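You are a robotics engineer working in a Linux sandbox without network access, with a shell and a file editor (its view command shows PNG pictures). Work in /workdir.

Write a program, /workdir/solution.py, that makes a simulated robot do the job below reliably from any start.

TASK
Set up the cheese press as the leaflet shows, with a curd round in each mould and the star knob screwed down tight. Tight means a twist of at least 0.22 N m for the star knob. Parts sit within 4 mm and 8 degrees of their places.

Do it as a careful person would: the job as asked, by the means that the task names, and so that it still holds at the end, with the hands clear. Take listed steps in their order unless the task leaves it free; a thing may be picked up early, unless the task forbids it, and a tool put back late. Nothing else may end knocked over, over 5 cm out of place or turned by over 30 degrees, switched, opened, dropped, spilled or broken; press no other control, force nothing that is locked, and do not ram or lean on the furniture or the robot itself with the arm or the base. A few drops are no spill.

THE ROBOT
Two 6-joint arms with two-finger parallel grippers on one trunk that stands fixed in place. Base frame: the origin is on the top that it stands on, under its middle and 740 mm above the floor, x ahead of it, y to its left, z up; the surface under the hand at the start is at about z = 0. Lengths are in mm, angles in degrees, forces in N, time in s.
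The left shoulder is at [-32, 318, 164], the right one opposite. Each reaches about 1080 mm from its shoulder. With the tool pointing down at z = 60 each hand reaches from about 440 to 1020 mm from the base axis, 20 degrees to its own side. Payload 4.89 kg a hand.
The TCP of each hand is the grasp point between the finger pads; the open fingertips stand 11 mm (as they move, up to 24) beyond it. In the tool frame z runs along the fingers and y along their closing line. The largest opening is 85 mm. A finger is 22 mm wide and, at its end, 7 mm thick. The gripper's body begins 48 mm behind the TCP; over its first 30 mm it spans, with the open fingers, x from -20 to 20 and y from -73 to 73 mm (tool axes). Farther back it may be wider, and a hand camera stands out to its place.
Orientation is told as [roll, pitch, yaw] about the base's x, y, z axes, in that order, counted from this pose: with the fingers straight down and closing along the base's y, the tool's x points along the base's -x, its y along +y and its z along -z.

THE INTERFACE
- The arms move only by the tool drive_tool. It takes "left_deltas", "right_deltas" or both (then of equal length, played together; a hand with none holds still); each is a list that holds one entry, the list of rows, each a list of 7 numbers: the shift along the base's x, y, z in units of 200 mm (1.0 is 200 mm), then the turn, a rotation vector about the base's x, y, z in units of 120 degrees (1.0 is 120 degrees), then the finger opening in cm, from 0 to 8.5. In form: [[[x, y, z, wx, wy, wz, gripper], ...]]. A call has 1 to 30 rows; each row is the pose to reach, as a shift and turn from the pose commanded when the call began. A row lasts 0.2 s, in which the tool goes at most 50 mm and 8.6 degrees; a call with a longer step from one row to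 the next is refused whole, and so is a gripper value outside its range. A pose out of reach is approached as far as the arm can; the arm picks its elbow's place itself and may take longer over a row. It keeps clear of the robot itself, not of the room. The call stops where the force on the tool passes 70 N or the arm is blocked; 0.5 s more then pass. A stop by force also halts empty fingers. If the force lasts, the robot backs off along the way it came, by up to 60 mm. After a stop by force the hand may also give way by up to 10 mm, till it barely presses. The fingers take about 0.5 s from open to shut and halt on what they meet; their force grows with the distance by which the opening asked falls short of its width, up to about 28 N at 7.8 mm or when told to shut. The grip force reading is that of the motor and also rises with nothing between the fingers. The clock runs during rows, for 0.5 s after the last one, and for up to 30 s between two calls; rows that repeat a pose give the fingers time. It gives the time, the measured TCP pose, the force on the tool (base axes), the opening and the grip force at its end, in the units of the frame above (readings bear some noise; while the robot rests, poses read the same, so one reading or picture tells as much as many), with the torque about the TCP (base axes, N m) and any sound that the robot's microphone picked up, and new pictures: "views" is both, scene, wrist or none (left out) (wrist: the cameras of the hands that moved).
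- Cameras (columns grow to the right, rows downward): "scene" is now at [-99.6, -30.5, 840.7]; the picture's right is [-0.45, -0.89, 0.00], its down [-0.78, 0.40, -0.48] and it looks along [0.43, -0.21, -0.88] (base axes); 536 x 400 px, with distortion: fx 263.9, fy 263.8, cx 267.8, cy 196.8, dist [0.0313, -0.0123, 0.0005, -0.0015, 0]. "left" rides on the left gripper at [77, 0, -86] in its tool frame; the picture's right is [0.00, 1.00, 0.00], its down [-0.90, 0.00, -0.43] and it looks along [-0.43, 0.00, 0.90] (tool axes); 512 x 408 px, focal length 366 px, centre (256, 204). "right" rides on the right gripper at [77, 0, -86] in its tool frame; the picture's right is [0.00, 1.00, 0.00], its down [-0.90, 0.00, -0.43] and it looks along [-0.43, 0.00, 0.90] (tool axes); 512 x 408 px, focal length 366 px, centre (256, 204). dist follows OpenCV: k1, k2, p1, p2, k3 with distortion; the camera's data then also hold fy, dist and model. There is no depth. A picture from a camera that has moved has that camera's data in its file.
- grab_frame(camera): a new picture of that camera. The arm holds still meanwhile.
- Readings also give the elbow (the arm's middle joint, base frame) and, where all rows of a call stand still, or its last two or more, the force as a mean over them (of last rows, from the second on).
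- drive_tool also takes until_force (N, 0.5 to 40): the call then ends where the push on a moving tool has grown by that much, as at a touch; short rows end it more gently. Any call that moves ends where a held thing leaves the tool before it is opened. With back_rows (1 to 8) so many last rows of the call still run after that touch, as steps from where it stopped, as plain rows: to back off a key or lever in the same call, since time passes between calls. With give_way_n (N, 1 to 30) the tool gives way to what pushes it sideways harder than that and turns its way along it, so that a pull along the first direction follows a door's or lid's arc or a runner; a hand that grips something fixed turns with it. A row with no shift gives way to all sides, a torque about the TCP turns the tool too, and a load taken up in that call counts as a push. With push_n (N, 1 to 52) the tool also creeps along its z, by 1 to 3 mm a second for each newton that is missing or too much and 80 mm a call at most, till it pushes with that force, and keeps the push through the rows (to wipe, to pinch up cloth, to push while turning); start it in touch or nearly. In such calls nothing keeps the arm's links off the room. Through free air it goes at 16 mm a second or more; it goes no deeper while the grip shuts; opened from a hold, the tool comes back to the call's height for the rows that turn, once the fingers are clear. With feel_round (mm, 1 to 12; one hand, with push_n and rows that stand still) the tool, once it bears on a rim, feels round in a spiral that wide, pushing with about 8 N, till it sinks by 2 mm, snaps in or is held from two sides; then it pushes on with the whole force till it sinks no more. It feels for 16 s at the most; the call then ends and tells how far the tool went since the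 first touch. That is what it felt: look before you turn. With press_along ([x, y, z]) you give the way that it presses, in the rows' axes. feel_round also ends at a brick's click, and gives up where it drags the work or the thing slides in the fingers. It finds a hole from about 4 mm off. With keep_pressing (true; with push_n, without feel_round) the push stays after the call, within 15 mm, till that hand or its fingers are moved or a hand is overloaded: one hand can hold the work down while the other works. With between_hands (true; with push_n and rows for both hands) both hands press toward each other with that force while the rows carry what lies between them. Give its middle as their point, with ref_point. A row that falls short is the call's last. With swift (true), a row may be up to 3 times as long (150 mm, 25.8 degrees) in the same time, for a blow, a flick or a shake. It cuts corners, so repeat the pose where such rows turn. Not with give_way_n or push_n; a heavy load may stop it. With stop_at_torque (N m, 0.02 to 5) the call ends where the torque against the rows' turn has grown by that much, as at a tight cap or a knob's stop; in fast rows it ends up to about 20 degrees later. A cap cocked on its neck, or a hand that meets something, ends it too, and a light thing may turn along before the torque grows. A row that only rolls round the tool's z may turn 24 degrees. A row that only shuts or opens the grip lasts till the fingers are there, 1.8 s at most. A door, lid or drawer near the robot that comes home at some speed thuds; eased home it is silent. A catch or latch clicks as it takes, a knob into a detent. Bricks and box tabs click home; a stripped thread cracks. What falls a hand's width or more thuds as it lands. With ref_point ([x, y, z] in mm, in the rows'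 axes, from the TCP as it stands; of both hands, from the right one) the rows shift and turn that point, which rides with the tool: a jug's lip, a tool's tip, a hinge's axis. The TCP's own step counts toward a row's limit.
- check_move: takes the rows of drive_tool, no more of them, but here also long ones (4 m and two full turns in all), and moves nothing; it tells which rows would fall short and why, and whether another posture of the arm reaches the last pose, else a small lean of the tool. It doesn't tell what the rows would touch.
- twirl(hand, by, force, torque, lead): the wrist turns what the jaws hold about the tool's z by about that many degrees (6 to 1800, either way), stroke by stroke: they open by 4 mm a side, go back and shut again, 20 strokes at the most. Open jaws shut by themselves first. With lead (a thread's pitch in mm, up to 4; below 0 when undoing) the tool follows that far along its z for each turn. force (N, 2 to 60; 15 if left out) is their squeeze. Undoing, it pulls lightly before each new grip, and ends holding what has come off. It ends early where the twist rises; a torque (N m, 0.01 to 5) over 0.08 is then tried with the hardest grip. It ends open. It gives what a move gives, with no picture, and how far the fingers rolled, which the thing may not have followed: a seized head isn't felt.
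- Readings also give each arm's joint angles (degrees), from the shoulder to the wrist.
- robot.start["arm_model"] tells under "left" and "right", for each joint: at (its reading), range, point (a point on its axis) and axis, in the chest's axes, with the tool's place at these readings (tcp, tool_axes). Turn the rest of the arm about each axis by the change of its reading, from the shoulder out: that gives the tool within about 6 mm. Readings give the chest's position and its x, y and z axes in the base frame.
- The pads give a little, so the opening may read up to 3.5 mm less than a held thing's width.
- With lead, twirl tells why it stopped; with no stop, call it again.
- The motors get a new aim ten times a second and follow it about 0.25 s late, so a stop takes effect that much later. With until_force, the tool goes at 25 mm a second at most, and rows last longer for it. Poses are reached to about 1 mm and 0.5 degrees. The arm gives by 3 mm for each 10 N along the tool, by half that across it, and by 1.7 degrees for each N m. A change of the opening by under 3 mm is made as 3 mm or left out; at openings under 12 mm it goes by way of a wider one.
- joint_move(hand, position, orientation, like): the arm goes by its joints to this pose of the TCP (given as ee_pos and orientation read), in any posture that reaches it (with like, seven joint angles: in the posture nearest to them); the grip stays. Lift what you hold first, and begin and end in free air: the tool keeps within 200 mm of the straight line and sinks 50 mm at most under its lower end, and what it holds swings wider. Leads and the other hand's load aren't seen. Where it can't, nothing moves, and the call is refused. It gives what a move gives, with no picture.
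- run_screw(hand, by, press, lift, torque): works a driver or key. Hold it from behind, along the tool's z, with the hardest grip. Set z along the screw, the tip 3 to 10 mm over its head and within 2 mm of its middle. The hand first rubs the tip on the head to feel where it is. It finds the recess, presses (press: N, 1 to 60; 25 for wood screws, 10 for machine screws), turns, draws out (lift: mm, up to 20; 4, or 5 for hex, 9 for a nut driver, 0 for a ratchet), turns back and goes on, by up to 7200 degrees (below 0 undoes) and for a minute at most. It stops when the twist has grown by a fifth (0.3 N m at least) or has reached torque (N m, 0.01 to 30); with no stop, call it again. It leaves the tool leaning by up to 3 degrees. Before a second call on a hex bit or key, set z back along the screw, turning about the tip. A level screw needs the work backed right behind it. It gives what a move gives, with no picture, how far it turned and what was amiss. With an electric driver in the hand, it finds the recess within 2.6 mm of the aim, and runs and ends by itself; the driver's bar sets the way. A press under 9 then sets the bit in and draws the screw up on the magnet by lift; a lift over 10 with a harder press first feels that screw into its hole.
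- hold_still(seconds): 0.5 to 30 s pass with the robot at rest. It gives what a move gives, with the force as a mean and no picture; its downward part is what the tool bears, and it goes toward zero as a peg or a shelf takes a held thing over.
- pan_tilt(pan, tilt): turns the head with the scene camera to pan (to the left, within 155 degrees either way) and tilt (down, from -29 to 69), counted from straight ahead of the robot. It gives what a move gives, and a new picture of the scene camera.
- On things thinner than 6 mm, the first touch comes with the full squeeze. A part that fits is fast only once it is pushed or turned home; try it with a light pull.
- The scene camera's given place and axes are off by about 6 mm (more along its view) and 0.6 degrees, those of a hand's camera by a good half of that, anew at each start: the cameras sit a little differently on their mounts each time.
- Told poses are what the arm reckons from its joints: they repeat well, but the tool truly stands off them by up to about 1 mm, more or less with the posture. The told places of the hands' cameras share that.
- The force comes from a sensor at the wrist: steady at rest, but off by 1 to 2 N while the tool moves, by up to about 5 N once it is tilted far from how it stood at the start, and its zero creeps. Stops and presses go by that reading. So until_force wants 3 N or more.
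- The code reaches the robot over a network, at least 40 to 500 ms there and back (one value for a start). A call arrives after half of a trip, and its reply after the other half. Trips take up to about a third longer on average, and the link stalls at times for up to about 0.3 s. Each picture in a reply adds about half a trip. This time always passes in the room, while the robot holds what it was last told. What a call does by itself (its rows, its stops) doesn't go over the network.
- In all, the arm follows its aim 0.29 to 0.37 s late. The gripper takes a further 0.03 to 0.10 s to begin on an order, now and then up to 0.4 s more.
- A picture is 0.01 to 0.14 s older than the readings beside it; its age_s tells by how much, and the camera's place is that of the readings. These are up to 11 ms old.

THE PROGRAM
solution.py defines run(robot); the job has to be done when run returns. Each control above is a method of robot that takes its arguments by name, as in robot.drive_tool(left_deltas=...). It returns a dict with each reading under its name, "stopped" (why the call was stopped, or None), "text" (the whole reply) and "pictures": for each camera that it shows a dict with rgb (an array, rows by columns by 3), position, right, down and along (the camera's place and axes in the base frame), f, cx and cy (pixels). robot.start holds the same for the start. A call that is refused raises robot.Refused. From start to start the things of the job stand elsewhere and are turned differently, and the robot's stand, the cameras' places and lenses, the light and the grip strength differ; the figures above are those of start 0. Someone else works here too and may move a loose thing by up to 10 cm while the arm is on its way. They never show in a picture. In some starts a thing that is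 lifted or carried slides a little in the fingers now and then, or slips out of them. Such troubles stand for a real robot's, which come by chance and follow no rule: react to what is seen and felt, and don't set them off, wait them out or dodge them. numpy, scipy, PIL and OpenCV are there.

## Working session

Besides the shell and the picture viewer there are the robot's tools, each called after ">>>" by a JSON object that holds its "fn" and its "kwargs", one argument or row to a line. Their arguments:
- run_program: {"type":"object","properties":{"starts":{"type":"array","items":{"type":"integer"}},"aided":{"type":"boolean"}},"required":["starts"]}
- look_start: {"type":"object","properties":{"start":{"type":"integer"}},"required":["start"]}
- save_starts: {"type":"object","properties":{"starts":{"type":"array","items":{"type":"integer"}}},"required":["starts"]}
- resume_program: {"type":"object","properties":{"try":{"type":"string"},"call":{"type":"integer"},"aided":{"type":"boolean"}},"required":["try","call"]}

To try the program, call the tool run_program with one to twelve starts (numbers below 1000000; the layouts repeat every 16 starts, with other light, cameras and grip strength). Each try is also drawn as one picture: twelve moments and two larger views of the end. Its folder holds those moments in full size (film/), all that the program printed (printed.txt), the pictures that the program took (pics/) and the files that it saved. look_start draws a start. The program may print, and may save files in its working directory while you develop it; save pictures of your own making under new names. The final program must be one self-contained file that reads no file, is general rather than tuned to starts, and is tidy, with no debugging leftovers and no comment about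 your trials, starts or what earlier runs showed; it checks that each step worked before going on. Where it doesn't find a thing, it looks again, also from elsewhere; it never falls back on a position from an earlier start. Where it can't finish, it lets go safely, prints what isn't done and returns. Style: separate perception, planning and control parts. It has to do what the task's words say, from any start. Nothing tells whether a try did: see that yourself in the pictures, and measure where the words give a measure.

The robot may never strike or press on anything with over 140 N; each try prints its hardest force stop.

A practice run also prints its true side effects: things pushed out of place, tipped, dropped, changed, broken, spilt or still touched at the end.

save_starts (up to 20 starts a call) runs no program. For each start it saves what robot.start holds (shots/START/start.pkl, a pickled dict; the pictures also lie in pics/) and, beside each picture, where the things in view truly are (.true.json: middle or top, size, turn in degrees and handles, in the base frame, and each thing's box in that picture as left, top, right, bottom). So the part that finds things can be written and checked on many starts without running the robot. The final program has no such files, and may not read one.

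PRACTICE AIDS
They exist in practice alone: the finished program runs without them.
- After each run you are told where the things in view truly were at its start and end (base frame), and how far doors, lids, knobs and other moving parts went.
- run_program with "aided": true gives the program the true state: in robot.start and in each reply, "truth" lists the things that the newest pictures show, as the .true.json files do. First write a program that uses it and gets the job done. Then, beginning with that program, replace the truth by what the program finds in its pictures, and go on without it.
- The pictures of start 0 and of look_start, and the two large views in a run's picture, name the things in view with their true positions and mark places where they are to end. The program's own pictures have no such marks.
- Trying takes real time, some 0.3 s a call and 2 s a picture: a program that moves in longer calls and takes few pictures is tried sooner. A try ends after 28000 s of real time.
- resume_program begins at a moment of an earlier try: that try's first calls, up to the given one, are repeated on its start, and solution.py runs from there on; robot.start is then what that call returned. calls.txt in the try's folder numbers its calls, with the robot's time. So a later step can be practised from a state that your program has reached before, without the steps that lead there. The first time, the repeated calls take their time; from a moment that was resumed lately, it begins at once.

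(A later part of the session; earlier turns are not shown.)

View /workdir/view/a.png

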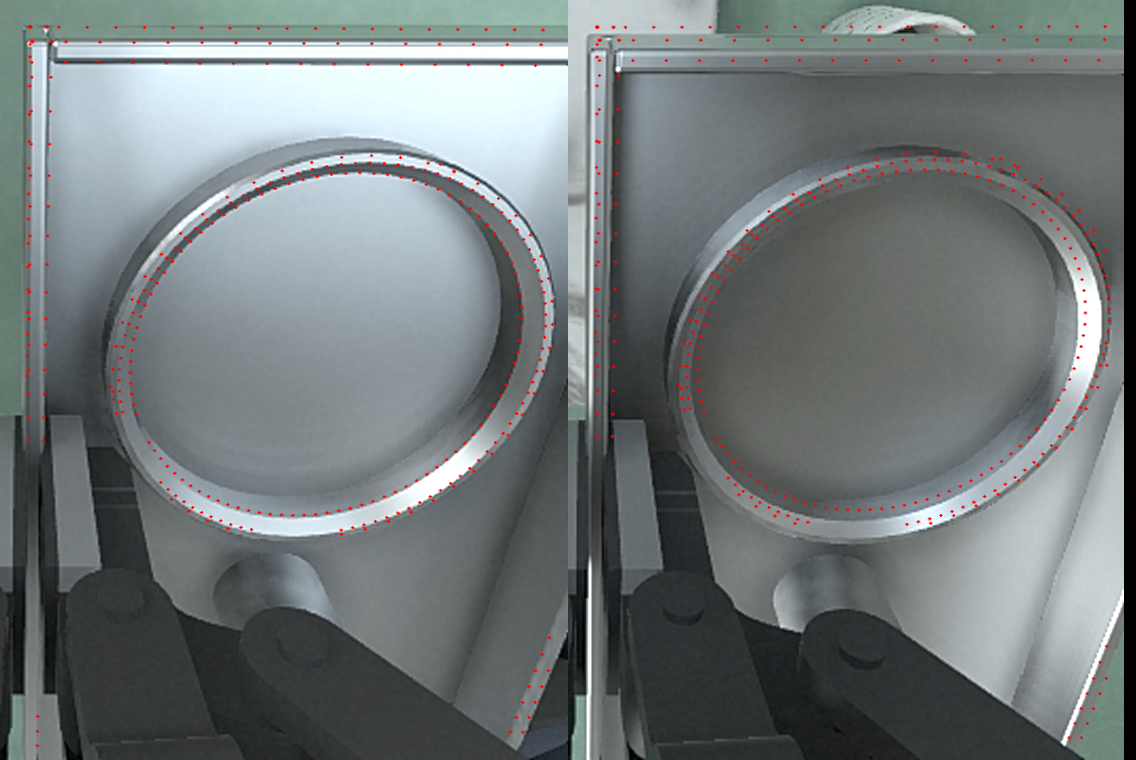

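```bash
cd /workdir; ls; ls dev dev/src; wc -l dev/src/*
```

```text
dev
pics
runs
shots
solution.py
start0
view
dev:
aid.py
aid_truth.py
build.py
cal10.pkl
cal15.pkl
cal8.pkl
cam.py
data.py
e_orbit.py
e_survey.py
ed.py
fake.py
kin0.py
layouts.py
log.py
mkresume.py
mktruth.py
mont.py
n.sh
ov.py
probe.py
show.py
snap.py
sol.py
solution_021.py
src
t1.py
t10.py
t11.py
t12.py
t13.py
t14.py
t15.py
t16.py
t17.py
t18.py
t19.py
t2.py
t20.py
t21.py
t21b.py
t22.py
t23.py
t24.py
t3.py
t4.py
t5.py
t6.py
t7.py
t8.py
t9.py
tmp.py
v.py
x.sh
xctl.py
xg.sh
xlib.py

dev/src:
00_head.py
05_shapes.py
10_view.py
12_fit.py
14_search.py
16_stock.py
20_kin.py
25_room.py
27_survey.py
30_grasp.py
32_press.py
40_control.py
45_moves.py
50_scout.py
55_handle.py
60_job.py
    94 dev/src/00_head.py
   176 dev/src/05_shapes.py
   169 dev/src/10_view.py
   131 dev/src/12_fit.py
   193 dev/src/14_search.py
   245 dev/src/16_stock.py
   129 dev/src/20_kin.py
   172 dev/src/25_room.py
    83 dev/src/27_survey.py
   231 dev/src/30_grasp.py
    45 dev/src/32_press.py
   111 dev/src/40_control.py
    69 dev/src/45_moves.py
    85 dev/src/50_scout.py
   256 dev/src/55_handle.py
   132 dev/src/60_job.py
  2321 total
```

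```bash
cd /workdir/dev; cat src/55_handle.py
```

```text
CURD_SQUEEZE = 1.2


class Handler:
    """Takes things, keeps an eye on them in the fingers and sets them down."""

    def __init__(self, arms, mover, planner):
        self.arms, self.mover, self.room, self.planner = arms, mover, mover.room, planner
        self.way_back = dict.fromkeys(HANDS)
        self.last_loss = None

    def held(self, hand):
        load = self.mover.load[hand]
        return Thing(load.kind, self.arms.pose(hand) @ load.pose)

    def go_in(self, hand, hover):
        """Goes to where a straight way down begins, and keeps that place to come back to."""
        self.arms.line(hand, hover)
        self.way_back[hand] = hover[:3, 3]

    def come_out(self, hand):
        """Goes back along the straight way, if the hand is on one, as far as the arm reaches."""
        if self.way_back[hand] is not None:
            pose = self.arms.pose(hand)
            with suppress(FellShort):
                self.arms.line(hand, shift(*(self.way_back[hand] - pose[:3, 3])) @ pose, 18.0)
            self.way_back[hand] = None

    def forget(self, hand, thing):
        """Notes that a thing has to be looked for."""
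        self.last_loss = thing.middle, hand
        if thing in self.room.things:
            self.room.things.remove(thing)
            self.room.mistakes.append(thing)

    def reach(self, plan):
        """Brings the fingers down at a thing. Gives their pose on it, or None if the plan no longer fits."""
        arms, hand, thing = self.arms, plan.hand, plan.thing
        arms.opening[hand] = plan.pick.opening
        self.mover.travel(hand, plan.pick.joints[-1])
        grasp, planned = inverse(thing.pose) @ plan.pick.end, thing.points()
        if not locate(thing, [arms.look(hand)], self.room.things):
            self.forget(hand, thing)
            raise Trouble(f"the {thing.kind} is not where it was seen")
        change = np.linalg.norm(thing.points() - planned, axis=1).max()
        note("hover", thing.kind, round(change, 1), thing.pose[:3, 3], round(tilt_of(thing.pose), 1))
        if change > np.clip(plan.pick.gap - 1.5, 2.0, 6.0):
            return None
        self.go_in(hand, shift(*plan.pick.out) @ thing.pose @ grasp)
        if arms.feel(hand, thing.pose @ grasp, 5.0) > 2.0:
            raise Trouble(f"the hand was stopped on its way to the {thing.kind}")
        return grasp

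    def push(self, plan):
        """Pushes a thing gently along the table with the fingers shut."""
        hand, stroke = plan.hand, plan.pick.push
        self.mover.make_room(hand, plan.pick.joints)
        if self.reach(plan) is None:
            return
        left = self.arms.feel(hand, shift(*stroke) @ self.arms.pose(hand), 8.0)
        gone = unit(stroke) * max(0.0, np.linalg.norm(stroke) - left - RUN_UP)
        plan.thing.pose, self.way_back[hand] = shift(*gone) @ plan.thing.pose, self.way_back[hand] + gone
        self.come_out(hand)
        if left > 10:
            raise Trouble(f"the {plan.thing.kind} did not slide")

    def take(self, plan):
        """Grips a thing. Tells if it did, rather than finding that the plan no longer fits."""
        arms, hand, thing = self.arms, plan.hand, plan.thing
        self.mover.make_room(hand, np.vstack([plan.pick.joints, plan.place.joints]))
        grasp = self.reach(plan)
        if grasp is None:
            return False
        if not is_still_there(thing, arms.look(hand), self.room.things):
            raise Trouble(f"the {thing.kind} is not between the fingers")
        in_hand = inverse(arms.pose(hand)) @ thing.pose @ grasp @ inverse(plan.grasp.pose)
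        self.close_on(hand, thing.kind)
        if not self.width_fits(hand, thing.kind):
            width = arms.width(hand)
            arms.grip(hand, plan.pick.opening)
            raise Trouble(f"the fingers closed to {width:.0f} mm on the {thing.kind}")
        self.room.things.remove(thing)
        self.mover.load[hand] = Thing(thing.kind, shift(y=(inverse(plan.grasp.pose) - in_hand)[1, 3]) @ in_hand)
        return True

    def close_on(self, hand, kind):
        """Closes the fingers on a thing. A curd is squeezed in the smallest steps, and no harder than it takes."""
        hold = GRIPS[kind].hold
        for opening in hold + 3.0 * np.arange(3, -3, -1) if kind == "curd" else [hold]:
            self.arms.grip(hand, opening)
            if self.arms.squeeze(hand) > CURD_SQUEEZE * (1 if opening <= hold else 2):
                return

    def width_fits(self, hand, kind):
        rule = GRIPS[kind]
        least = rule.hold - 8 if kind == "curd" else max(1.2, rule.width - 4.5)
        return least < self.arms.width(hand) < rule.width + 3

    def check_load(self, hand):
        """Measures how the load sits in the fingers, and gives the view. A load that is gone is forgotten."""
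        load, view = self.mover.load[hand], self.arms.look(hand)
        share, pose = place_in_hand(load, view)
        if share < 0.25 or not self.width_fits(hand, load.kind):
            self.forget(hand, self.let_go(hand))
            raise Trouble(f"the {load.kind} has slipped out of the fingers")
        load.pose = pose
        return view

    def way_to(self, hand, goal):
        """The straight way down to a goal for the load as it sits now, or None."""
        return self.planner.place(Space(self.room, hand), self.mover.load[hand], goal, self.arms.joints(hand))

    def let_go(self, hand):
        """Opens the fingers and gives the thing that was held."""
        thing = self.held(hand)
        self.arms.grip(hand, max(GRIPS[thing.kind].release, self.arms.opening[hand]))
        self.mover.load[hand] = None
        return thing

    def set_down(self, hand, goals):
        """Sets the load down at the first of some goals on the table that it can be taken to."""
        arms, load = self.arms, self.mover.load[hand]
        way = next(filter(None, (self.way_to(hand, goal) for goal in goals)), None)
        if way is None:
            raise Trouble(f"there is no room to set the {load.kind} down")
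        pose = way.end @ load.pose
        with self.planner.trying(hand, way):
            self.mover.travel(hand, way.joints[-1])
            self.check_load(hand)
            end = pose @ inverse(load.pose)
            self.go_in(hand, shift(*way.out) @ end)
            if arms.feel(hand, shift(*10 * unit(way.out)) @ end, 4.0) > 2.0:
                raise Trouble(f"something is in the way of the {load.kind}")
            arms.feel(hand, shift(z=-2.0) @ end, 3.0, 1.5)
        self.room.add(come_to_rest(self.let_go(hand).kind, pose))
        self.come_out(hand)

    def free(self, hand):
        """Gets a hand out into free air, and sets down on the table whatever it holds."""
        self.come_out(hand)
        load = self.mover.load[hand]
        if load:
            self.check_load(hand)
            self.set_down(hand, self.planner.rests(load, [hand]))


TIGHT = 0.35
THREAD_LEAD = 1.5


class Fitter:
    """Puts held parts into the press."""

    def __init__(self, handler, scout, press):
        self.handler, self.scout, self.press = handler, scout, press
        self.arms, self.mover, self.room = handler.arms, handler.mover, handler.room

    def find_guides(self, hand, guides, view):
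        """Measures where the things are that the load has to fit."""
        others, before = self.room.things + [self.handler.held(hand)], [guide.pose for guide in guides]
        spreads = [upright_spread(guide.kind, 3.0, 0.5, 0.05) for guide in guides]
        shares = fit(guides, spreads, [view], others, COARSE_TO_FINE)
        note("guides", np.round(shares, 2).tolist(), [(guide.pose - pose)[:3, 3] for guide, pose in zip(guides, before)])
        for guide, share, pose in zip(guides, shares, before):
            guide.pose = guide.pose if share > GOOD_SHARE else pose
        if shares[0] <= GOOD_SHARE:
            self.press.in_doubt = True
            raise Trouble(f"the {guides[0].kind} is not as it was")

    def insert(self, hand, side):
        """Takes the load to the press, lowers it onto its seat and lets go."""
        handler, press, load = self.handler, self.press, self.mover.load[hand]
        guides, way = press.guides(load.kind, side), handler.way_to(hand, press.goal(load.kind, side))
        if way is None or load.kind == "knob" and way.end[2, 2] > -0.995:
            raise Trouble(f"the {load.kind} sits badly in the fingers")
        twin = turn(z=yaw_of(inverse(press.seat(load.kind, side)) @ way.end @ load.pose))
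        with handler.planner.trying(hand, way):
            self.mover.make_room(hand, way.joints)
            hover = shift(*way.out) @ way.end
            self.mover.travel(hand, viewing_posture(self.mover.space(hand), hover, load, guides, self.arms.optics[hand]))
            self.find_guides(hand, guides, handler.check_load(hand))
            self.seat_load(hand, press.seat(load.kind, side) @ twin, way.out[2])
        if load.kind == "knob":
            self.tighten(hand)
        handler.let_go(hand)
        handler.come_out(hand)

    def seat_load(self, hand, seat, rise):
        """Brings the load down onto a seat from so high above where it is let go, slowly where it may catch."""
        arms, load = self.arms, self.mover.load[hand]
        entry = ENTRY_HEIGHT.get(load.kind, POST_TOP) - SEAT_HEIGHT[load.kind]
        last = RELEASE_ABOVE_SEAT.get(load.kind, 0.0)

        def above(height):
            return shift(z=height) @ seat @ inverse(load.pose)

        self.handler.go_in(hand, above(last + rise))
        if arms.feel(hand, above(entry + 10), 5.0) > 2.0:
            raise Trouble(f"something is in the way of the {load.kind}")
        self.handler.check_load(hand)
        arms.line(hand, above(entry + 5))
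        self.lower(hand, seat, max(entry - 9, last), 1.5)
        if entry - 9 > last + 10:
            self.lower(hand, seat, last + 10, 5.0)
        self.lower(hand, seat, last, 1.5, overshoot=0.0 if load.kind == "curd" else 2.0)

    def lower(self, hand, seat, height, step, overshoot=0.0):
        """Lowers the load straight down to a height above its seat, feeling round where it catches."""
        def still_to_go():
            return self.handler.held(hand).pose[2, 3] - seat[2, 3] - height

        kind = self.mover.load[hand].kind
        for attempts_left in (2, 1, 0):
            if still_to_go() + overshoot > 0.5:
                self.arms.feel(hand, shift(z=-still_to_go() - overshoot) @ self.arms.pose(hand), 3.0 + step, step)
            note("lowered", height, round(still_to_go(), 1))
            if still_to_go() < (5.0 if kind in ("pan", "curd") else 3.0):
                return
            if kind == "curd" or not attempts_left:
                raise Trouble(f"the {kind} does not go in")
            self.arms.feel_round(hand, 4.0)

    def tighten(self, hand):
        """Screws the knob down until the twist has twice risen to what is tight."""
        arms, post, stops = self.arms, self.press.base.pose[:2, 3], 0
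        for angle in (360, *[1800] * 8):
            stopped = arms.twirl(hand, angle, TIGHT, THREAD_LEAD)
            stops = stops + 1 if stopped and "torque asked" in stopped else 0
            if stops == 2:
                return
            pose = arms.pose(hand)
            arms.line(hand, shift(*post, pose[2, 3]) @ pointing_down(yaw_of(pose) + 180))
        raise Trouble("the knob does not get tight")

    def confirm(self, hand, kind, side):
        """Looks, if need be twice, whether a part that was let go over the press sits in its place, and enters it."""
        seat, things = self.press.seat(kind, side), self.room.things
        if np.linalg.norm((self.arms.pose(hand) - seat)[:2, 3]) > 130:
            return False
        part = seated_part(kind, seat, [self.arms.look(hand)], things)
        if part is None and (views := self.scout.close_views(Thing(kind, seat))):
            part = seated_part(kind, seat, views, things)
        if part:
            self.room.add(part)
            self.press.parts[kind, side] = part
        return part is not None

    def find_press(self):
        """Finds the base again, and moves the parts on it along with it."""
        base, before = self.press.base, self.press.base.pose
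        views = self.scout.close_views(base)
        if not views or not locate(base, views, [base]):
            raise Trouble("the press base was not found again")
        for part in self.press.parts.values():
            part.pose = base.pose @ inverse(before) @ part.pose
        self.press.in_doubt = False
```

```bash
cd /workdir/dev; cat src/60_job.py src/40_control.py src/45_moves.py src/50_scout.py
```

```text
# =============================================================================
# THE JOB
# =============================================================================

ATTEMPTS = 14


class Job:
    """Sets up the press, step by step."""

    def __init__(self, robot):
        self.arms, self.press = Arms(robot), Press()
        self.room = self.mover = self.planner = self.scout = self.handler = self.fitter = None

    def prepare(self):
        """Finds the table and everything on it, and where the hands' cameras sit."""
        overviews = [self.arms.view("scene")]
        for hand in HANDS:
            pose = self.arms.pose(hand)
            self.arms.line(hand, shift(z=max(0.0, 340 - pose[2, 3])) @ pose)
        overviews += [self.arms.look_round(pan, 55) for pan in (-60, 55)]
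        self.equip(Room(find_table(overviews)))
        self.scout.survey(overviews)
        if not self.room.all("base"):
            raise Trouble("the press base was not found")
        for hand in HANDS[::-1]:
            self.scout.calibrate(hand)
        self.press.base = self.room.all("base")[0]

    def equip(self, room):
        self.room, self.mover, self.planner = room, Mover(self.arms, room), Planner(room)
        self.scout, self.handler = Scout(self.arms, self.mover), Handler(self.arms, self.mover, self.planner)
        self.fitter = Fitter(self.handler, self.scout, self.press)

    def loose(self, kind):
        """The parts of a kind that lie on the table. What has gone missing is looked for first."""
        def known():
            return [thing for thing in self.room.all(kind) if thing not in self.press.parts.values()]

        if self.handler.last_loss or not known():
            place, hand = self.handler.last_loss or (self.press.base.middle, HANDS[0])
            self.handler.last_loss = None
            self.scout.find(place, hand)
        if not known():
            raise Trouble(f"the {kind} was not found")
        return known()

    def plan(self, kind):
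        """The best plan to take a part to the press, or else to a handier place. Failing both, takes a closer look."""
        parts, postures = self.loose(kind), {hand: self.arms.joints(hand) for hand in HANDS}
        tasks = [(part, self.press.goal(kind, side)) for part in parts for side in self.press.sides(kind)]
        plans = []
        for way in (self.planner.direct, self.planner.staged, self.planner.pushed):
            if all(plan.merit < POOR_MERIT for plan in plans):
                plans += [plan for part, goal in tasks if (plan := way(part, goal, postures))]
        if plans:
            return max(plans, key=lambda plan: plan.merit)
        for part in parts:
            views = self.scout.close_views(part)
            if not views or not locate(part, views, self.room.things):
                self.handler.forget(HANDS[0], part)
        raise Trouble(f"no hand can take the {kind} as it was seen")

    def deliver(self, plan):
        """Takes a gripped part to its goal. Tells whether it then sits in the press."""
        handler, hand, kind, side = self.handler, plan.hand, plan.thing.kind, plan.goal.side
        for _ in range(3):
            with reporting():
                handler.come_out(hand)
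                handler.check_load(hand)
                if side is None:
                    handler.set_down(hand, [plan.goal])
                    return False
                self.fitter.insert(hand, side)
            if not self.mover.load[hand] or self.press.in_doubt:
                break
        if self.mover.load[hand] or side is None:
            return False
        handler.come_out(hand)
        place = self.arms.pose(hand)[:3, 3]
        seated = self.fitter.confirm(hand, kind, side)
        handler.last_loss = None if seated else (place, hand)
        return seated

    def step(self, kind):
        """Fits one part of a kind."""
        for _ in range(ATTEMPTS):
            with reporting():
                for hand in HANDS:
                    self.handler.free(hand)
                if self.press.in_doubt:
                    self.fitter.find_press()
                plan = self.plan(kind)
                note("plan", kind, plan.hand, *((plan.grasp.tilt, plan.goal.side) if plan.goal else ("push", plan.pick.push)), round(plan.pick.gap), round(plan.merit))
                with self.planner.trying(plan.hand, plan.pick):
                    taken = self.handler.take(plan) if plan.goal else self.handler.push(plan)
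                if taken and self.deliver(plan):
                    return
        raise Trouble(f"the {kind} could not be fitted")

    def do(self):
        self.prepare()
        for kind in STEPS[len(self.press.parts):]:
            self.step(kind)

    def withdraw(self):
        """Sets down whatever is still held, and raises the hands clear of the work."""
        for hand in HANDS if self.handler else ():
            for _ in range(3):
                with reporting():
                    self.handler.free(hand)
                    self.mover.lift_clear(hand)
                    break


@contextmanager
def reporting():
    """Prints any trouble that comes up, and carries on."""
    try:
        yield
    except Trouble as trouble:
        print(f"Setback: {trouble}.")


def run(robot):
    job = Job(robot)
    try:
        job.do()
        print("The press is set up and its knob is tight.")
    except Exception as trouble:  # whatever went wrong, the hands have to let go safely
        print(f"Stopped: {trouble}. Not done: {', '.join(STEPS[len(job.press.parts):])}.")
    job.withdraw()
# =============================================================================
# CONTROL
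# =============================================================================

class Arms:
    """Moves the two arms and keeps their latest readings."""

    def __init__(self, robot):
        self.robot, self.reading = robot, robot.start
        self.opening, self.shortfalls = dict.fromkeys(HANDS, WIDE_OPEN), 0
        self.optics = {camera: Optics(picture, self.pose(camera) if camera in HANDS else np.eye(4))
                       for camera, picture in robot.start["pictures"].items()}

    def call(self, control, **arguments):
        try:
            self.reading = {**self.reading, "stopped": None, **getattr(self.robot, control)(**arguments)}
        except self.robot.Refused as refusal:
            raise Trouble(f"{control} was refused: {refusal}") from refusal
        return self.reading

    def pose(self, hand):
        pose = shift(*self.reading[hand + "_ee_pos"])
        pose[:3, :3] = Rotation.from_euler("xyz", self.reading[hand + "_orientation"], degrees=True).as_matrix()
        return pose @ pointing_down()

    def joints(self, hand):
        return np.delete(np.array(self.reading[hand + "_joint angles"], float), 2)

    def width(self, hand):
        return self.reading[hand + "_grip_width"]

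    def squeeze(self, hand):
        return self.reading[hand + "_grasp_force"]

    def drive(self, hand, poses, **options):
        """One call that takes the tool through poses. Tells why it was stopped, if it was."""
        start = self.pose(hand)
        rows = np.column_stack([(poses[:, :3, 3] - start[:3, 3]) / 200, turn_between(start, poses) / 120,
                                np.full(len(poses), self.opening[hand] / 10)])
        return self.call("drive_tool", **{hand + "_deltas": [rows.tolist()]}, **options)["stopped"]

    def play(self, hand, poses):
        """Takes the tool through any number of poses, and checks that it got there."""
        while len(poses):
            swings = np.linalg.norm(turn_between(np.concatenate([[self.pose(hand)], poses[:-1]]), poses), axis=1)
            count = min(30, np.searchsorted(np.cumsum(swings), 165.0))
            stopped = self.drive(hand, poses[:count])
            if stopped:
                raise Trouble(f"the {hand} arm was stopped: {stopped}")
            self.check_arrival(hand, poses[count - 1])
            poses = poses[count:]

    def check_arrival(self, hand, wanted):
        reached = self.pose(hand)
        if np.linalg.norm((reached - wanted)[:3, 3]) > 4 or np.linalg.norm(turn_between(reached, wanted)) > 2.5:
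            self.shortfalls += 1
            raise FellShort(f"the {hand} arm fell short")

    def line(self, hand, pose, step=45.0):
        self.play(hand, steps_between(self.pose(hand), pose, step))

    def feel(self, hand, pose, force, step=5.0):
        """Goes slowly towards a pose until the hand is pushed with a force. Tells how far off it then is."""
        poses = steps_between(self.pose(hand), pose, step)
        for first in range(0, len(poses), 30):
            if self.drive(hand, poses[first:first + 30], until_force=force):
                return np.linalg.norm((self.pose(hand) - pose)[:3, 3])
        self.check_arrival(hand, pose)
        return 0.0

    def feel_round(self, hand, radius, force=8.0):
        """Feels in a spiral for the hole that the load bears beside, and pushes it down into it."""
        self.drive(hand, self.pose(hand)[None], feel_round=radius, push_n=force, press_along=[0, 0, -1])

    def follow(self, hand, postures):
        """Goes through postures in straight joint moves."""
        legs = [np.linspace(one, other, int(joint_distance(one, other) / 2) + 2)
                for one, other in zip(postures, postures[1:])]
        tools = tool_poses(hand, np.vstack(legs))
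        rows = np.maximum(np.linalg.norm(np.diff(tools[:, :3, 3], axis=0), axis=1) / 42,
                          np.linalg.norm(turn_between(tools[:-1], tools[1:]), axis=1) / 7.4).cumsum()
        eased = np.concatenate([[0.4], np.arange(1.1, rows[-1] - 0.4), [rows[-1] - 0.4]]).clip(0, rows[-1])
        self.play(hand, tools[np.append(np.searchsorted(rows, np.sort(eased)) + 1, -1)])

    def grip(self, hand, opening):
        self.opening[hand] = float(np.clip(opening, 0, WIDE_OPEN))
        self.drive(hand, self.pose(hand)[None])

    def twirl(self, hand, angle, torque, lead):
        """Turns what is between the fingers, and ends with them open. Tells why it stopped early, if it did."""
        stopped = self.call("twirl", hand=hand, by=angle, force=25, torque=torque, lead=lead)["stopped"]
        self.opening[hand] = self.width(hand)
        return stopped

    def surroundings(self, hand):
        """What of the robot may stand in a camera's view."""
        links = [some(arm_capsules(arm, self.joints(arm)), slice(0, 5 if arm == hand else None)) for arm in HANDS]
        return [(ones[0], others[0], radii) for ones, others, radii in links]

    def view(self, camera):
        """The view in the latest reply."""
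        hand = {"tool": self.pose(camera), "opening": self.width(camera)} if camera in HANDS else {}
        return self.optics[camera].view(self.reading["pictures"][camera], capsules=self.surroundings(camera), **hand)

    def look(self, hand):
        self.call("grab_frame", camera=hand)
        return self.view(hand)

    def look_round(self, pan, tilt):
        self.call("pan_tilt", pan=pan, tilt=tilt)
        return self.view("scene")
def densely(postures, step=80.0):
    """Postures all along the straight joint moves through some postures."""
    return np.vstack([np.linspace(one, other, int(joint_distance(one, other) / step) + 2)
                      for one, other in zip(postures, postures[1:])])


def busy_postures(hand):
    """Postures all over the middle of the table, where both arms work."""
    joints = joint_angles(hand, np.array([shift(x, y, 200) @ pointing_down(yaw)
                                          for x, y, yaw in lattice([300, 600], [-200, 0, 200], [-60, 60])]))
    return joints[np.isfinite(joints).all(axis=1)]


class Mover:
    """Takes the arms about the room, and each one out of the other's way."""

    def __init__(self, arms, room):
        self.arms, self.room = arms, room
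        self.load = dict.fromkeys(HANDS)

    def space(self, hand, without=()):
        return Space(self.room, hand, without, self.arms.joints(OTHER[hand]))

    def route(self, space, goal, caution=0.0):
        hand = space.hand
        return space.route(self.arms.joints(hand), goal, self.arms.opening[hand], self.load[hand], caution)

    def go(self, hand, goal):
        """Takes an arm to a posture, round the other arm as that stands."""
        for caution in (0.0, 12.0, 24.0):
            if joint_distance(self.arms.joints(hand), goal) < 2:
                return
            try:
                return self.arms.follow(hand, self.route(self.space(hand), goal, caution))
            except FellShort:
                note("fell short", hand, self.arms.joints(hand), self.arms.joints(OTHER[hand]), goal)
        raise FellShort(f"the {hand} arm did not get through")

    def travel(self, hand, goal):
        """Takes an arm to a posture, with the other arm folded away first if it is in the way."""
        self.make_room(hand, densely(self.route(Space(self.room, hand), goal)))
        self.go(hand, goal)

    def lift_clear(self, hand):
        """Raises a hand well above the press, or as far towards that as there is room."""
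        pose = self.arms.pose(hand)
        joints = joint_angles(hand, np.array([shift(z=z) @ pose for z in (100, 60, 30)]))
        free = joints[self.space(hand).travel_margins(joints, self.arms.opening[hand]) > 5]
        if pose[2, 3] < POST_TOP + 140 and len(free):
            self.go(hand, free[0])

    def make_room(self, hand, postures):
        """Folds the other arm away if it stands too near to postures of this one; after shortfalls, farther."""
        other, wanted = OTHER[hand], arm_capsules(hand, postures, WIDE_OPEN, self.load[hand])
        now = self.arms.joints(other)
        gap, enough = arm_gaps(other, now[None], wanted)[0], min(44 + 8 * self.arms.shortfalls, 76)
        if gap > enough:
            return
        rests = folded(np.arange(-160.0, 161.0, 16.0), [np.clip(now[5], -120, 120)])
        rests = rests[self.space(other).travel_margins(rests, self.arms.opening[other], self.load[other]) > 5]
        gaps = arm_gaps(other, rests, wanted)
        merits = 25 * gaps.clip(None, enough + 4) + 3 * gaps.clip(None, 90) + arm_gaps(other, rests, arm_capsules(hand, busy_postures(hand))).clip(None, 120)
        order = np.argsort(joint_distance(rests, now) / 40 + 3 * (rests[:, 0] - 10).clip(0) - merits)
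        for rest in rests[order][gaps[order] > gap + 10][:3]:
            try:
                note("rest", other, rest, round(gap))
                return self.go(other, rest)
            except Trouble as trouble:
                print(f"A rest was left out: {trouble}.")
class Scout:
    """Looks the table over with the cameras and fills the room with what it finds."""

    def __init__(self, arms, mover):
        self.arms, self.mover, self.room = arms, mover, mover.room

    def view_from(self, hand, posture):
        """A list of the view from a posture; it is empty if the arm cannot get there."""
        try:
            self.mover.go(hand, posture)
        except Trouble as trouble:
            print(f"A viewpoint was left out: {trouble}.")
            return []
        return [self.arms.look(hand)]

    def tour(self, hand, survey, least_gain):
        """One hand's pictures from high up."""
        views = []
        self.mover.make_room(hand, busy_postures(hand))
        survey.prepare(hand, self.arms.joints(OTHER[hand]))
        while (posture := survey.next_posture(self.arms.joints(hand), least_gain)) is not None:
            for view in self.view_from(hand, posture):
                survey.note(view)
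                views.append(view)
        return views

    def lacking(self):
        return [kind for kind, (count, _) in INVENTORY.items()
                if kind not in SUPPORTS and len(self.room.all(kind)) < count]

    def survey(self, overviews):
        """Looks, and looks again from elsewhere, until nothing is lacking. Then maps the rest of the table."""
        survey, views = Survey(self.room, self.arms.optics), {hand: [] for hand in HANDS}
        for view in overviews:
            survey.note(view, worth=0.0)
        for least_gain in (7.0, 1.2, 0.4):
            for hand in HANDS:
                views[hand] += self.tour(hand, survey, least_gain)
            table = take_stock(self.room, views["left"] + views["right"], overviews)
            for hand in filter(views.get, HANDS):
                self.arms.optics[hand].mount = calibrate(views[hand], self.room.things)
            if not self.lacking():
                break
            survey.need = np.maximum(survey.need, 0.03)
        self.room.clutter, self.room.bare_cells = table.clutter(self.room.things), table.open_cells()
        if self.room.all("leaflet"):
            self.room.travel_height = LOW_TRAVEL

    def views_from(self, hand, postures):
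        """The views from some postures, taken in turn from the nearer end."""
        if len(postures):
            self.mover.make_room(hand, densely(np.vstack([self.arms.joints(hand), postures])))
        order = -1 if self.arms.joints(hand)[5] > 0 else 1
        return [view for posture in postures[::order] for view in self.view_from(hand, posture)]

    def calibrate(self, hand):
        """Finds exactly where a hand's camera sits, from views all round a large thing."""
        views = self.views_from(hand, calibration_postures(Space(self.room, hand), self.room.things))
        if len(views) > 2:
            self.arms.optics[hand].mount = calibrate(views, self.room.things)

    def close_views(self, thing):
        """Up to three views of a thing from near by, taken with the hand that gets round it best."""
        rounds = {hand: postures_round(Space(self.room, hand), thing) for hand in HANDS}
        hand = max(HANDS, key=lambda hand: len(rounds[hand]))
        return self.views_from(hand, thinned(rounds[hand], 3))

    def find(self, place, first_hand):
        """Looks for what is lacking, first near a place and then all over the table."""
        survey, views = Survey(self.room, self.arms.optics), []
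        distances = np.linalg.norm((survey.cells - place)[:, :2], axis=1)
        for radius in (150.0, 400.0, np.inf):
            survey.need = np.where(distances < radius, np.maximum(survey.need * bool(views), 0.3), 0.0)
            for hand in (first_hand, OTHER[first_hand]):
                more = self.tour(hand, survey, 1.5)
                views += more
                if more:
                    count = len(self.room.things)
                    take_stock(self.room, views)
                    for thing in self.room.things[count:]:
                        locate(thing, views, self.room.things, reach=20.0)
                    note("find", radius, hand, len(views), self.lacking())
                if not self.lacking():
                    return
        self.room.mistakes.clear()
```

```bash
cd /workdir/dev; cat src/00_head.py src/16_stock.py
```

```text
"""Sets up the cheese press as its leaflet shows."""
from contextlib import contextmanager, suppress
from functools import cached_property
from types import SimpleNamespace

import cv2
import numpy as np
from numpy.linalg import inv as inverse
from scipy import ndimage
from scipy.optimize import linprog
from scipy.sparse.csgraph import dijkstra
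from scipy.spatial import cKDTree
from scipy.spatial.transform import Rotation

HANDS = ("left", "right")
OTHER = {"left": "right", "right": "left"}
UP = np.array([0.0, 0.0, 1.0])
WIDE_OPEN = 85.0


class Trouble(Exception):
    """A step did not go as planned."""


class FellShort(Trouble):
    """An arm did not get to where it was sent."""


# =============================================================================
# GEOMETRY: poses are 4 x 4 matrices in the base frame, in mm
# =============================================================================

def dot(a, b):
    return np.einsum("...i,...i->...", a, b)


def unit(v):
    return v / np.sqrt(dot(v, v))[..., None]


def wrapped(degrees, period=360.0):
    return (degrees + period / 2) % period - period / 2


def shift(x=0.0, y=0.0, z=0.0):
    pose = np.eye(4)
    pose[:3, 3] = x, y, z
    return pose


def turn(x=0.0, y=0.0, z=0.0):
    """A turn by a rotation vector given in degrees."""
    pose = np.eye(4)
    pose[:3, :3] = cv2.Rodrigues(np.radians([x, y, z], dtype=float))[0]
    return pose


def turn_between(start, end):
    """The rotation vector, in degrees and base axes, that takes one pose's axes to another's."""
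    return Rotation.from_matrix(end[..., :3, :3] @ np.swapaxes(start[..., :3, :3], -1, -2)).as_rotvec(degrees=True)


def moved(pose, points):
    if pose.ndim == 2:
        return (np.reshape(points, (-1, 3)) @ pose[:3, :3].T + pose[:3, 3]).reshape(np.shape(points))
    return np.einsum("...ij,...j->...i", pose[..., :3, :3], points) + pose[..., :3, 3]


def standing(x, y, z=0.0, yaw=0.0):
    return shift(x, y, z) @ turn(z=yaw)


def yaw_of(pose):
    return np.degrees(np.arctan2(pose[1, 0], pose[0, 0]))


def tilt_of(pose):
    return np.degrees(np.arccos(np.clip(pose[2, 2], -1, 1)))


def pointing_down(yaw=0.0, tilt=0.0):
    """Tool axes with the camera facing along yaw; a tilt about the closing line raises the camera."""
    return turn(z=yaw) @ turn(y=tilt) @ np.diag([-1.0, 1.0, -1.0, 1.0])


def steps_between(start, end, length=45.0, angle=8.0):
    """Evenly spaced poses along the straight way from one pose (left out) to another."""
    travel, swing = end[:3, 3] - start[:3, 3], turn_between(start, end)
    count = int(max(1, np.ceil(np.linalg.norm(travel) / length), np.ceil(np.linalg.norm(swing) / angle)))
    shares = np.arange(1, count + 1)[:, None] / count
    poses = np.tile(np.eye(4), (count, 1, 1))
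    poses[:, :3, :3] = Rotation.from_rotvec(shares * swing, degrees=True).as_matrix() @ start[:3, :3]
    poses[:, :3, 3] = start[:3, 3] + shares * travel
    return poses
# =============================================================================
# PERCEPTION: taking stock of the table and keeping track of things
# =============================================================================

INVENTORY = {  # how many there are and the least score to believe in one; large things come first
    "leaflet": (1, 0.3), "base": (1, 0.35), "pan": (1, 0.3), "board": (1, 0.3), "slate": (1, 0.28), "bar": (1, 0.35),
    "mould": (2, 0.35), "follower": (2, 0.25), "curd": (2, 0.25), "knob": (1, 0.19), "washer": (1, 0.25),
    "spring": (1, 0.12)}
MOUNT_SPREAD = np.array([4.0, 4.0, 4.0, 0.5, 0.5, 0.5])
COARSE_TO_FINE = (12, 9, 7, 5, 4, 3, 2, 2, 2)
GOOD_SHARE, SURE_SHARE = 0.45, 0.7
CLUTTER_HEIGHT = 120.0


class TableMap:
    """A grid over the table that tells where the views show it bare and where they show something on it."""
    PITCH = 10.0

    def __init__(self, room, views):
        steps = np.arange(-1300.0, 1301.0, self.PITCH)
        self.cells = at_height(np.dstack(np.meshgrid(steps, steps)), 0.0)
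        self.on_table = room.within_edges(self.cells).min(axis=-1) > 10
        self.views, self.shown = views, [self.where(view.shows) for view in views]
        self.bare = np.any([ndimage.binary_erosion(shown & self.where(view.bare), np.ones((3, 3)))
                            for view, shown in zip(views, self.shown)], axis=0)
        self.busy = np.any(self.shown, axis=0) & ~self.bare

    def where(self, test, among=None):
        result = (self.on_table if among is None else among).copy()
        result[result] = test(self.cells[result])
        return result

    def busy_region(self, spacing):
        busy = self.cells[self.busy][:, :2]
        if not len(busy):
            return busy
        cells = lattice(*(np.arange(low, high, spacing) for low, high in zip(busy.min(axis=0), busy.max(axis=0))))
        return cells[np.isfinite(cKDTree(busy).query(cells, distance_upper_bound=0.8 * self.PITCH)[0])]

    def open_cells(self):
        """A coarse choice of the cells that lie well within bare stretches."""
        return self.cells[::3, ::3][ndimage.binary_erosion(self.bare, iterations=4)[::3, ::3]][:, :2]

    def clutter(self, things):
        """Heaps of points round whatever stands there that is none of the things. Wide ones are taken to be tall."""
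        strange = np.zeros_like(self.busy)
        for view, shown in zip(self.views, self.shown):
            left = shown & self.busy
            for thing in things:
                left &= ~self.where(lambda cells: hidden(view.pose[:3, 3], cells, thing.pose, SHAPES[thing.kind], 12.0), left)
            strange |= left
        labels, count = ndimage.label(ndimage.binary_opening(strange, np.ones((4, 4))))
        heaps = []
        for label in range(1, count + 1):
            patch = self.cells[labels == label][:, :2]
            height = np.clip(1.3 * np.ptp(patch, axis=0).max(), CLUTTER_HEIGHT, LEAFLET_RIDGE[2])
            heaps.append(np.vstack([at_height(patch, z) for z in np.linspace(15, height, 7)]))
        return heaps


def resting_spread(thing, others):
    """How far a thing at rest may be from its pose. Across the edge of another thing it may lean."""
    tilt = tilt_of(thing.pose)
    step = min(15.0, tilt / 2, abs(tilt - LYING_TILT.get(thing.kind, 0.0)) / 2)
    for other in others if thing.kind in STEPS else ():
        if other is not thing and other.kind != "leaflet":
            foot = SHAPES[other.kind][0]
            gaps = plan_distance(moved(inverse(other.pose), thing.points()), foot)
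            if gaps.min() < (1 if other.kind in SUPPORTS else -1) and gaps.max() > 0:
                step = max(step, 6.0, min(other.pose[2, 3] + foot[6], 24.0))
    rise, lean = max(0.4, step / 3), max(0.05, step)
    if is_lying(thing):
        return np.array([rise, 4.0, 4.0, max(6.0, lean), lean, 0.01])
    return np.array([4.0, 4.0, rise, lean, lean, 4.0 * (thing.kind in SYMMETRY) + 0.01])


def in_line_with(thing, pose, eye):
    """A thing with the axes and height of another pose, where it seems to be at the same place from an eye."""
    middle, sight = Thing(thing.kind, pose).middle, eye - thing.middle
    return Thing(thing.kind, shift(*(thing.middle - middle + sight / sight[2] * (middle - thing.middle)[2])) @ pose)


def tumbled(thing, eye):
    """A round thing with its axis in all directions."""
    return [in_line_with(thing, grounded(thing.kind, turn(z=yaw) @ turn(y=tilt)), eye)
            for tilt in range(30, 91 if thing.kind in REVERSIBLE else 181, 30)
            for yaw in np.linspace(0, 360, max(1, round(12 * np.sin(np.radians(tilt)))), endpoint=False)]


def propped_up(thing, others, eye):
    """A thing as it would lie on the low things under it or near by."""
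    pose, points = standing(*thing.pose[:2, 3], 0.0, yaw_of(thing.pose)), SKINS[thing.kind]
    sole = points[points[:, 2] < 1.5] * (1, 1, 0)
    heights = np.zeros(len(sole))
    for other in others:
        for slab in SHAPES[other.kind] if other.kind != "leaflet" else ():
            top = other.pose[2, 3] + slab[6]
            if top < 60:
                under = plan_distance(moved(inverse(other.pose) @ pose, sole), slab) < 3
                heights[under] = np.maximum(heights[under], top)
    slope_x, slope_y, z = linprog(UP, -(sole + UP), -heights, bounds=(None, None)).x
    return in_line_with(thing, pose @ shift(z=z) @ turn(*np.degrees(np.arctan([slope_y, -slope_x]))), eye)


def settle(thing, views, others):
    """Fits a thing at rest to views, without letting it sink into the table. Gives the share of its edges found."""
    spread = resting_spread(thing, others)
    share = fit([thing], [spread], views, others, COARSE_TO_FINE)[0]
    if spread[2] > 1:
        thing.pose = shift(z=max(0.0, -thing.points()[:, 2].min())) @ thing.pose
        share = fit([thing], [np.minimum(spread, (4, 4, 0.6, 2, 2, 4))], views, others, COARSE_TO_FINE[3:])[0]
    return share


def calibrate(views, things):
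    """Fits the things and one camera's place on its hand together. Gives that place."""
    sharp = [thing for thing in things if thing.kind not in ("leaflet", "spring") and not is_lying(thing)]
    if sharp:
        fit(sharp, [resting_spread(thing, things) for thing in sharp], views, things, COARSE_TO_FINE, MOUNT_SPREAD)
    return views[0].mount


def take_stock(room, views, overviews=()):
    """Adds to the room the things that it lacks and that the views show."""
    table = TableMap(room, views)
    for kind, (count, least) in INVENTORY.items():
        if len(room.all(kind)) < count:
            chosen = [*views, *(overviews if kind == "leaflet" else ())]
            found = search(kind, chosen, table.busy_region(spacing_for(kind)), room.things, count)
            found = [(score * room.trust(thing), thing) for score, thing in found]
            for score, thing in sorted(found, key=lambda pair: -pair[0]):
                gaps = [np.linalg.norm(thing.middle - other.middle) for other in room.all(kind)]
                if score > least and len(gaps) < count and min(gaps, default=np.inf) > elbow_room(kind):
                    room.add(aligned(thing, chosen) if kind == "leaflet" else thing)
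    return table


def square_round(thing, half):
    return lattice(*[np.arange(-half, half + 0.1, spacing_for(thing.kind))] * 2) + thing.middle[:2]


def locate(thing, views, things, reach=130.0):
    """Fits a thing to the views, at its last place or else at likely ones near it. Tells whether it was found."""
    others = [other for other in things if other is not thing]

    def fitted(guess, bonus=0.0):
        share = settle(guess, views, others)
        return share + bonus, share, guess

    def best():
        return max(results, key=lambda result: result[0])

    results, eye = [fitted(Thing(thing.kind, thing.pose))], np.mean([view.pose[:3, 3] for view in views], axis=0)
    if best()[1] < SURE_SHARE or is_lying(thing):
        found = search(thing.kind, views, square_round(thing, reach), others)[:4]
        results += [fitted(guess, score / 2) for score, guess in found if score > 0.8 * INVENTORY[thing.kind][1]]
    merit, share, guess = best()
    if share < SURE_SHARE and thing.kind in LYING_TILT and thing.kind != "spring":
        tries = sorted(map(fitted, tumbled(guess, eye)), key=lambda result: -result[0])
        tries = [fitted(tried, merit - share - 0.08) for _, _, tried in tries[:4]]
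        results += [result for result in tries if result[1] > SURE_SHARE - 0.1]
    for _ in range(2):
        merit, share, guess = best()
        if share < SURE_SHARE + 0.08 and thing.kind in STEPS and not is_lying(guess):
            propped = propped_up(guess, others, eye)
            if np.abs(propped.points() - guess.points()).max() > 2:
                results.append(fitted(propped, merit - share - 0.03))
    _, share, guess = best()
    note("locate", thing.kind, [np.round(result[:2], 2).tolist() for result in results])
    if share > GOOD_SHARE:
        thing.pose = nearest_twin(guess, thing.pose)
    return share > GOOD_SHARE


def is_still_there(thing, view, things):
    """Whether a close view shows a thing at its pose."""
    probe, others = Thing(thing.kind, thing.pose), [other for other in things if other is not thing]
    share = fit([probe], [resting_spread(probe, others)], [view], others, (8, 6, 4, 3, 3, 3))[0]
    note("down", round(share, 2), (probe.middle - thing.middle))
    return share > 0.35 and np.linalg.norm(probe.middle - thing.middle) < 5


def colour_share(thing, view, others):
    """How much of a thing's top has the right colour in a view."""
    points = moved(thing.pose, np.vstack([top_face(slab, 2.0, 2.0) for slab in SHAPES[thing.kind]]) + 0.3 * UP)
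    seen = view.shows(points)
    for other in [thing, *others]:
        seen &= ~hidden(view.pose[:3, 3], points, other.pose, SHAPES[other.kind])
    return colour_likeness(sample(view.colours, view.pixels(points[seen])), thing.kind).sum() / (seen.sum() + 10)


def seated_part(kind, seat, views, things):
    """The part that the views show on a seat, or None. Within a mould, edges are unsure and the colour decides."""
    parts = [Thing(kind, seat @ turn(z=yaw)) for yaw in (range(0, 60, 10) if kind == "knob" else (0,))]
    shares = [fit([part], [upright_spread(kind, 2.0, 0.7, 0.5)], views, things, COARSE_TO_FINE[2:])[0] for part in parts]
    part, share = parts[np.argmax(shares)], max(shares)
    note("placed", len(views), round(share, 2), (part.pose - seat)[:3, 3], turn_between(seat, part.pose), [round(float(colour_share(part, view, things)), 2) for view in views])
    if kind in ("curd", "follower"):
        present = share > 0.35 and max(colour_share(part, view, things) for view in views) > 0.5
    else:
        present = share > 0.55
    if not present or np.linalg.norm((part.pose - seat)[:3, 3]) > 4.5:
        return None
    return Thing(kind, standing(*part.pose[:2, 3], seat[2, 3], yaw_of(part.pose)))


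def nearest_twin(thing, pose):
    """Of the poses in which a thing looks the same, the one nearest to a given pose. If it lies, its y is level."""
    own = thing.pose
    if thing.kind in REVERSIBLE and own[:3, 2] @ (UP + 0.2 * pose[:3, 2]) < 0:
        own = own @ end_for_end(thing.kind)
    if is_lying(Thing(thing.kind, own)):
        return own @ turn(z=np.degrees(np.arctan2(-own[2, 1], -own[2, 0])))
    yaw = yaw_of(inverse(own) @ pose)
    return own @ turn(z=yaw - (wrapped(yaw, SYMMETRY[thing.kind]) if thing.kind in SYMMETRY else 0))


def upright_spread(kind, aside, along, lean):
    """How far a thing may be off: across its axis, along it, and in its lean and its turn."""
    return np.array([aside, aside, along, lean, lean, 2.0 * (kind in SYMMETRY) + 0.01])


def place_in_hand(load, view):
    """Fits a held thing to its hand's view. Gives the share of its edges found, and its pose in tool axes.

    It is taken to have slid only where that fits clearly better.
    """
    squashed = view.tool @ np.diag([1, (view.opening + 0.5) / 48 if load.kind == "curd" else 1, 1, 1])

    firm, loose = upright_spread(load.kind, 2.0, 0.1, 0.1), upright_spread(load.kind, 2.0, 2.5, 3.0)
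    loose[3:5] *= 0.1 + 0.9 * np.abs(load.pose[1, :2])  # it can only swing about the closing line

    def fitted(guess, spread, handicap, reaches=COARSE_TO_FINE):
        thing = Thing(load.kind, squashed @ guess)
        return fit([thing], [spread], [view], (), reaches)[0] - handicap, inverse(squashed) @ thing.pose

    results = [fitted(load.pose, spread, handicap, reaches) for reaches in (COARSE_TO_FINE[3:], COARSE_TO_FINE)
               for spread, handicap in ((firm, 0.0), (loose, 0.2 if load.kind == "spring" else 0.1))]
    if max(share for share, _ in results) < 0.55:
        pinch = shift(z=finger_reach(view.opening) - 6)
        results += [fitted(pinch @ turn(y=swing) @ inverse(pinch) @ load.pose @ shift(z=-sunk), loose, 0.15)
                    for sunk, swing in lattice([0, 5, 10], [0, -8, 8, -18, 18])[1:]]
    share, pose = max(results, key=lambda result: result[0])
    note("held", [round(float(r[0]), 2) for r in results[:4]], len(results), round(share, 2), (pose - load.pose)[:3, 3], turn_between(load.pose, pose), view.opening)
    return share, pose
```

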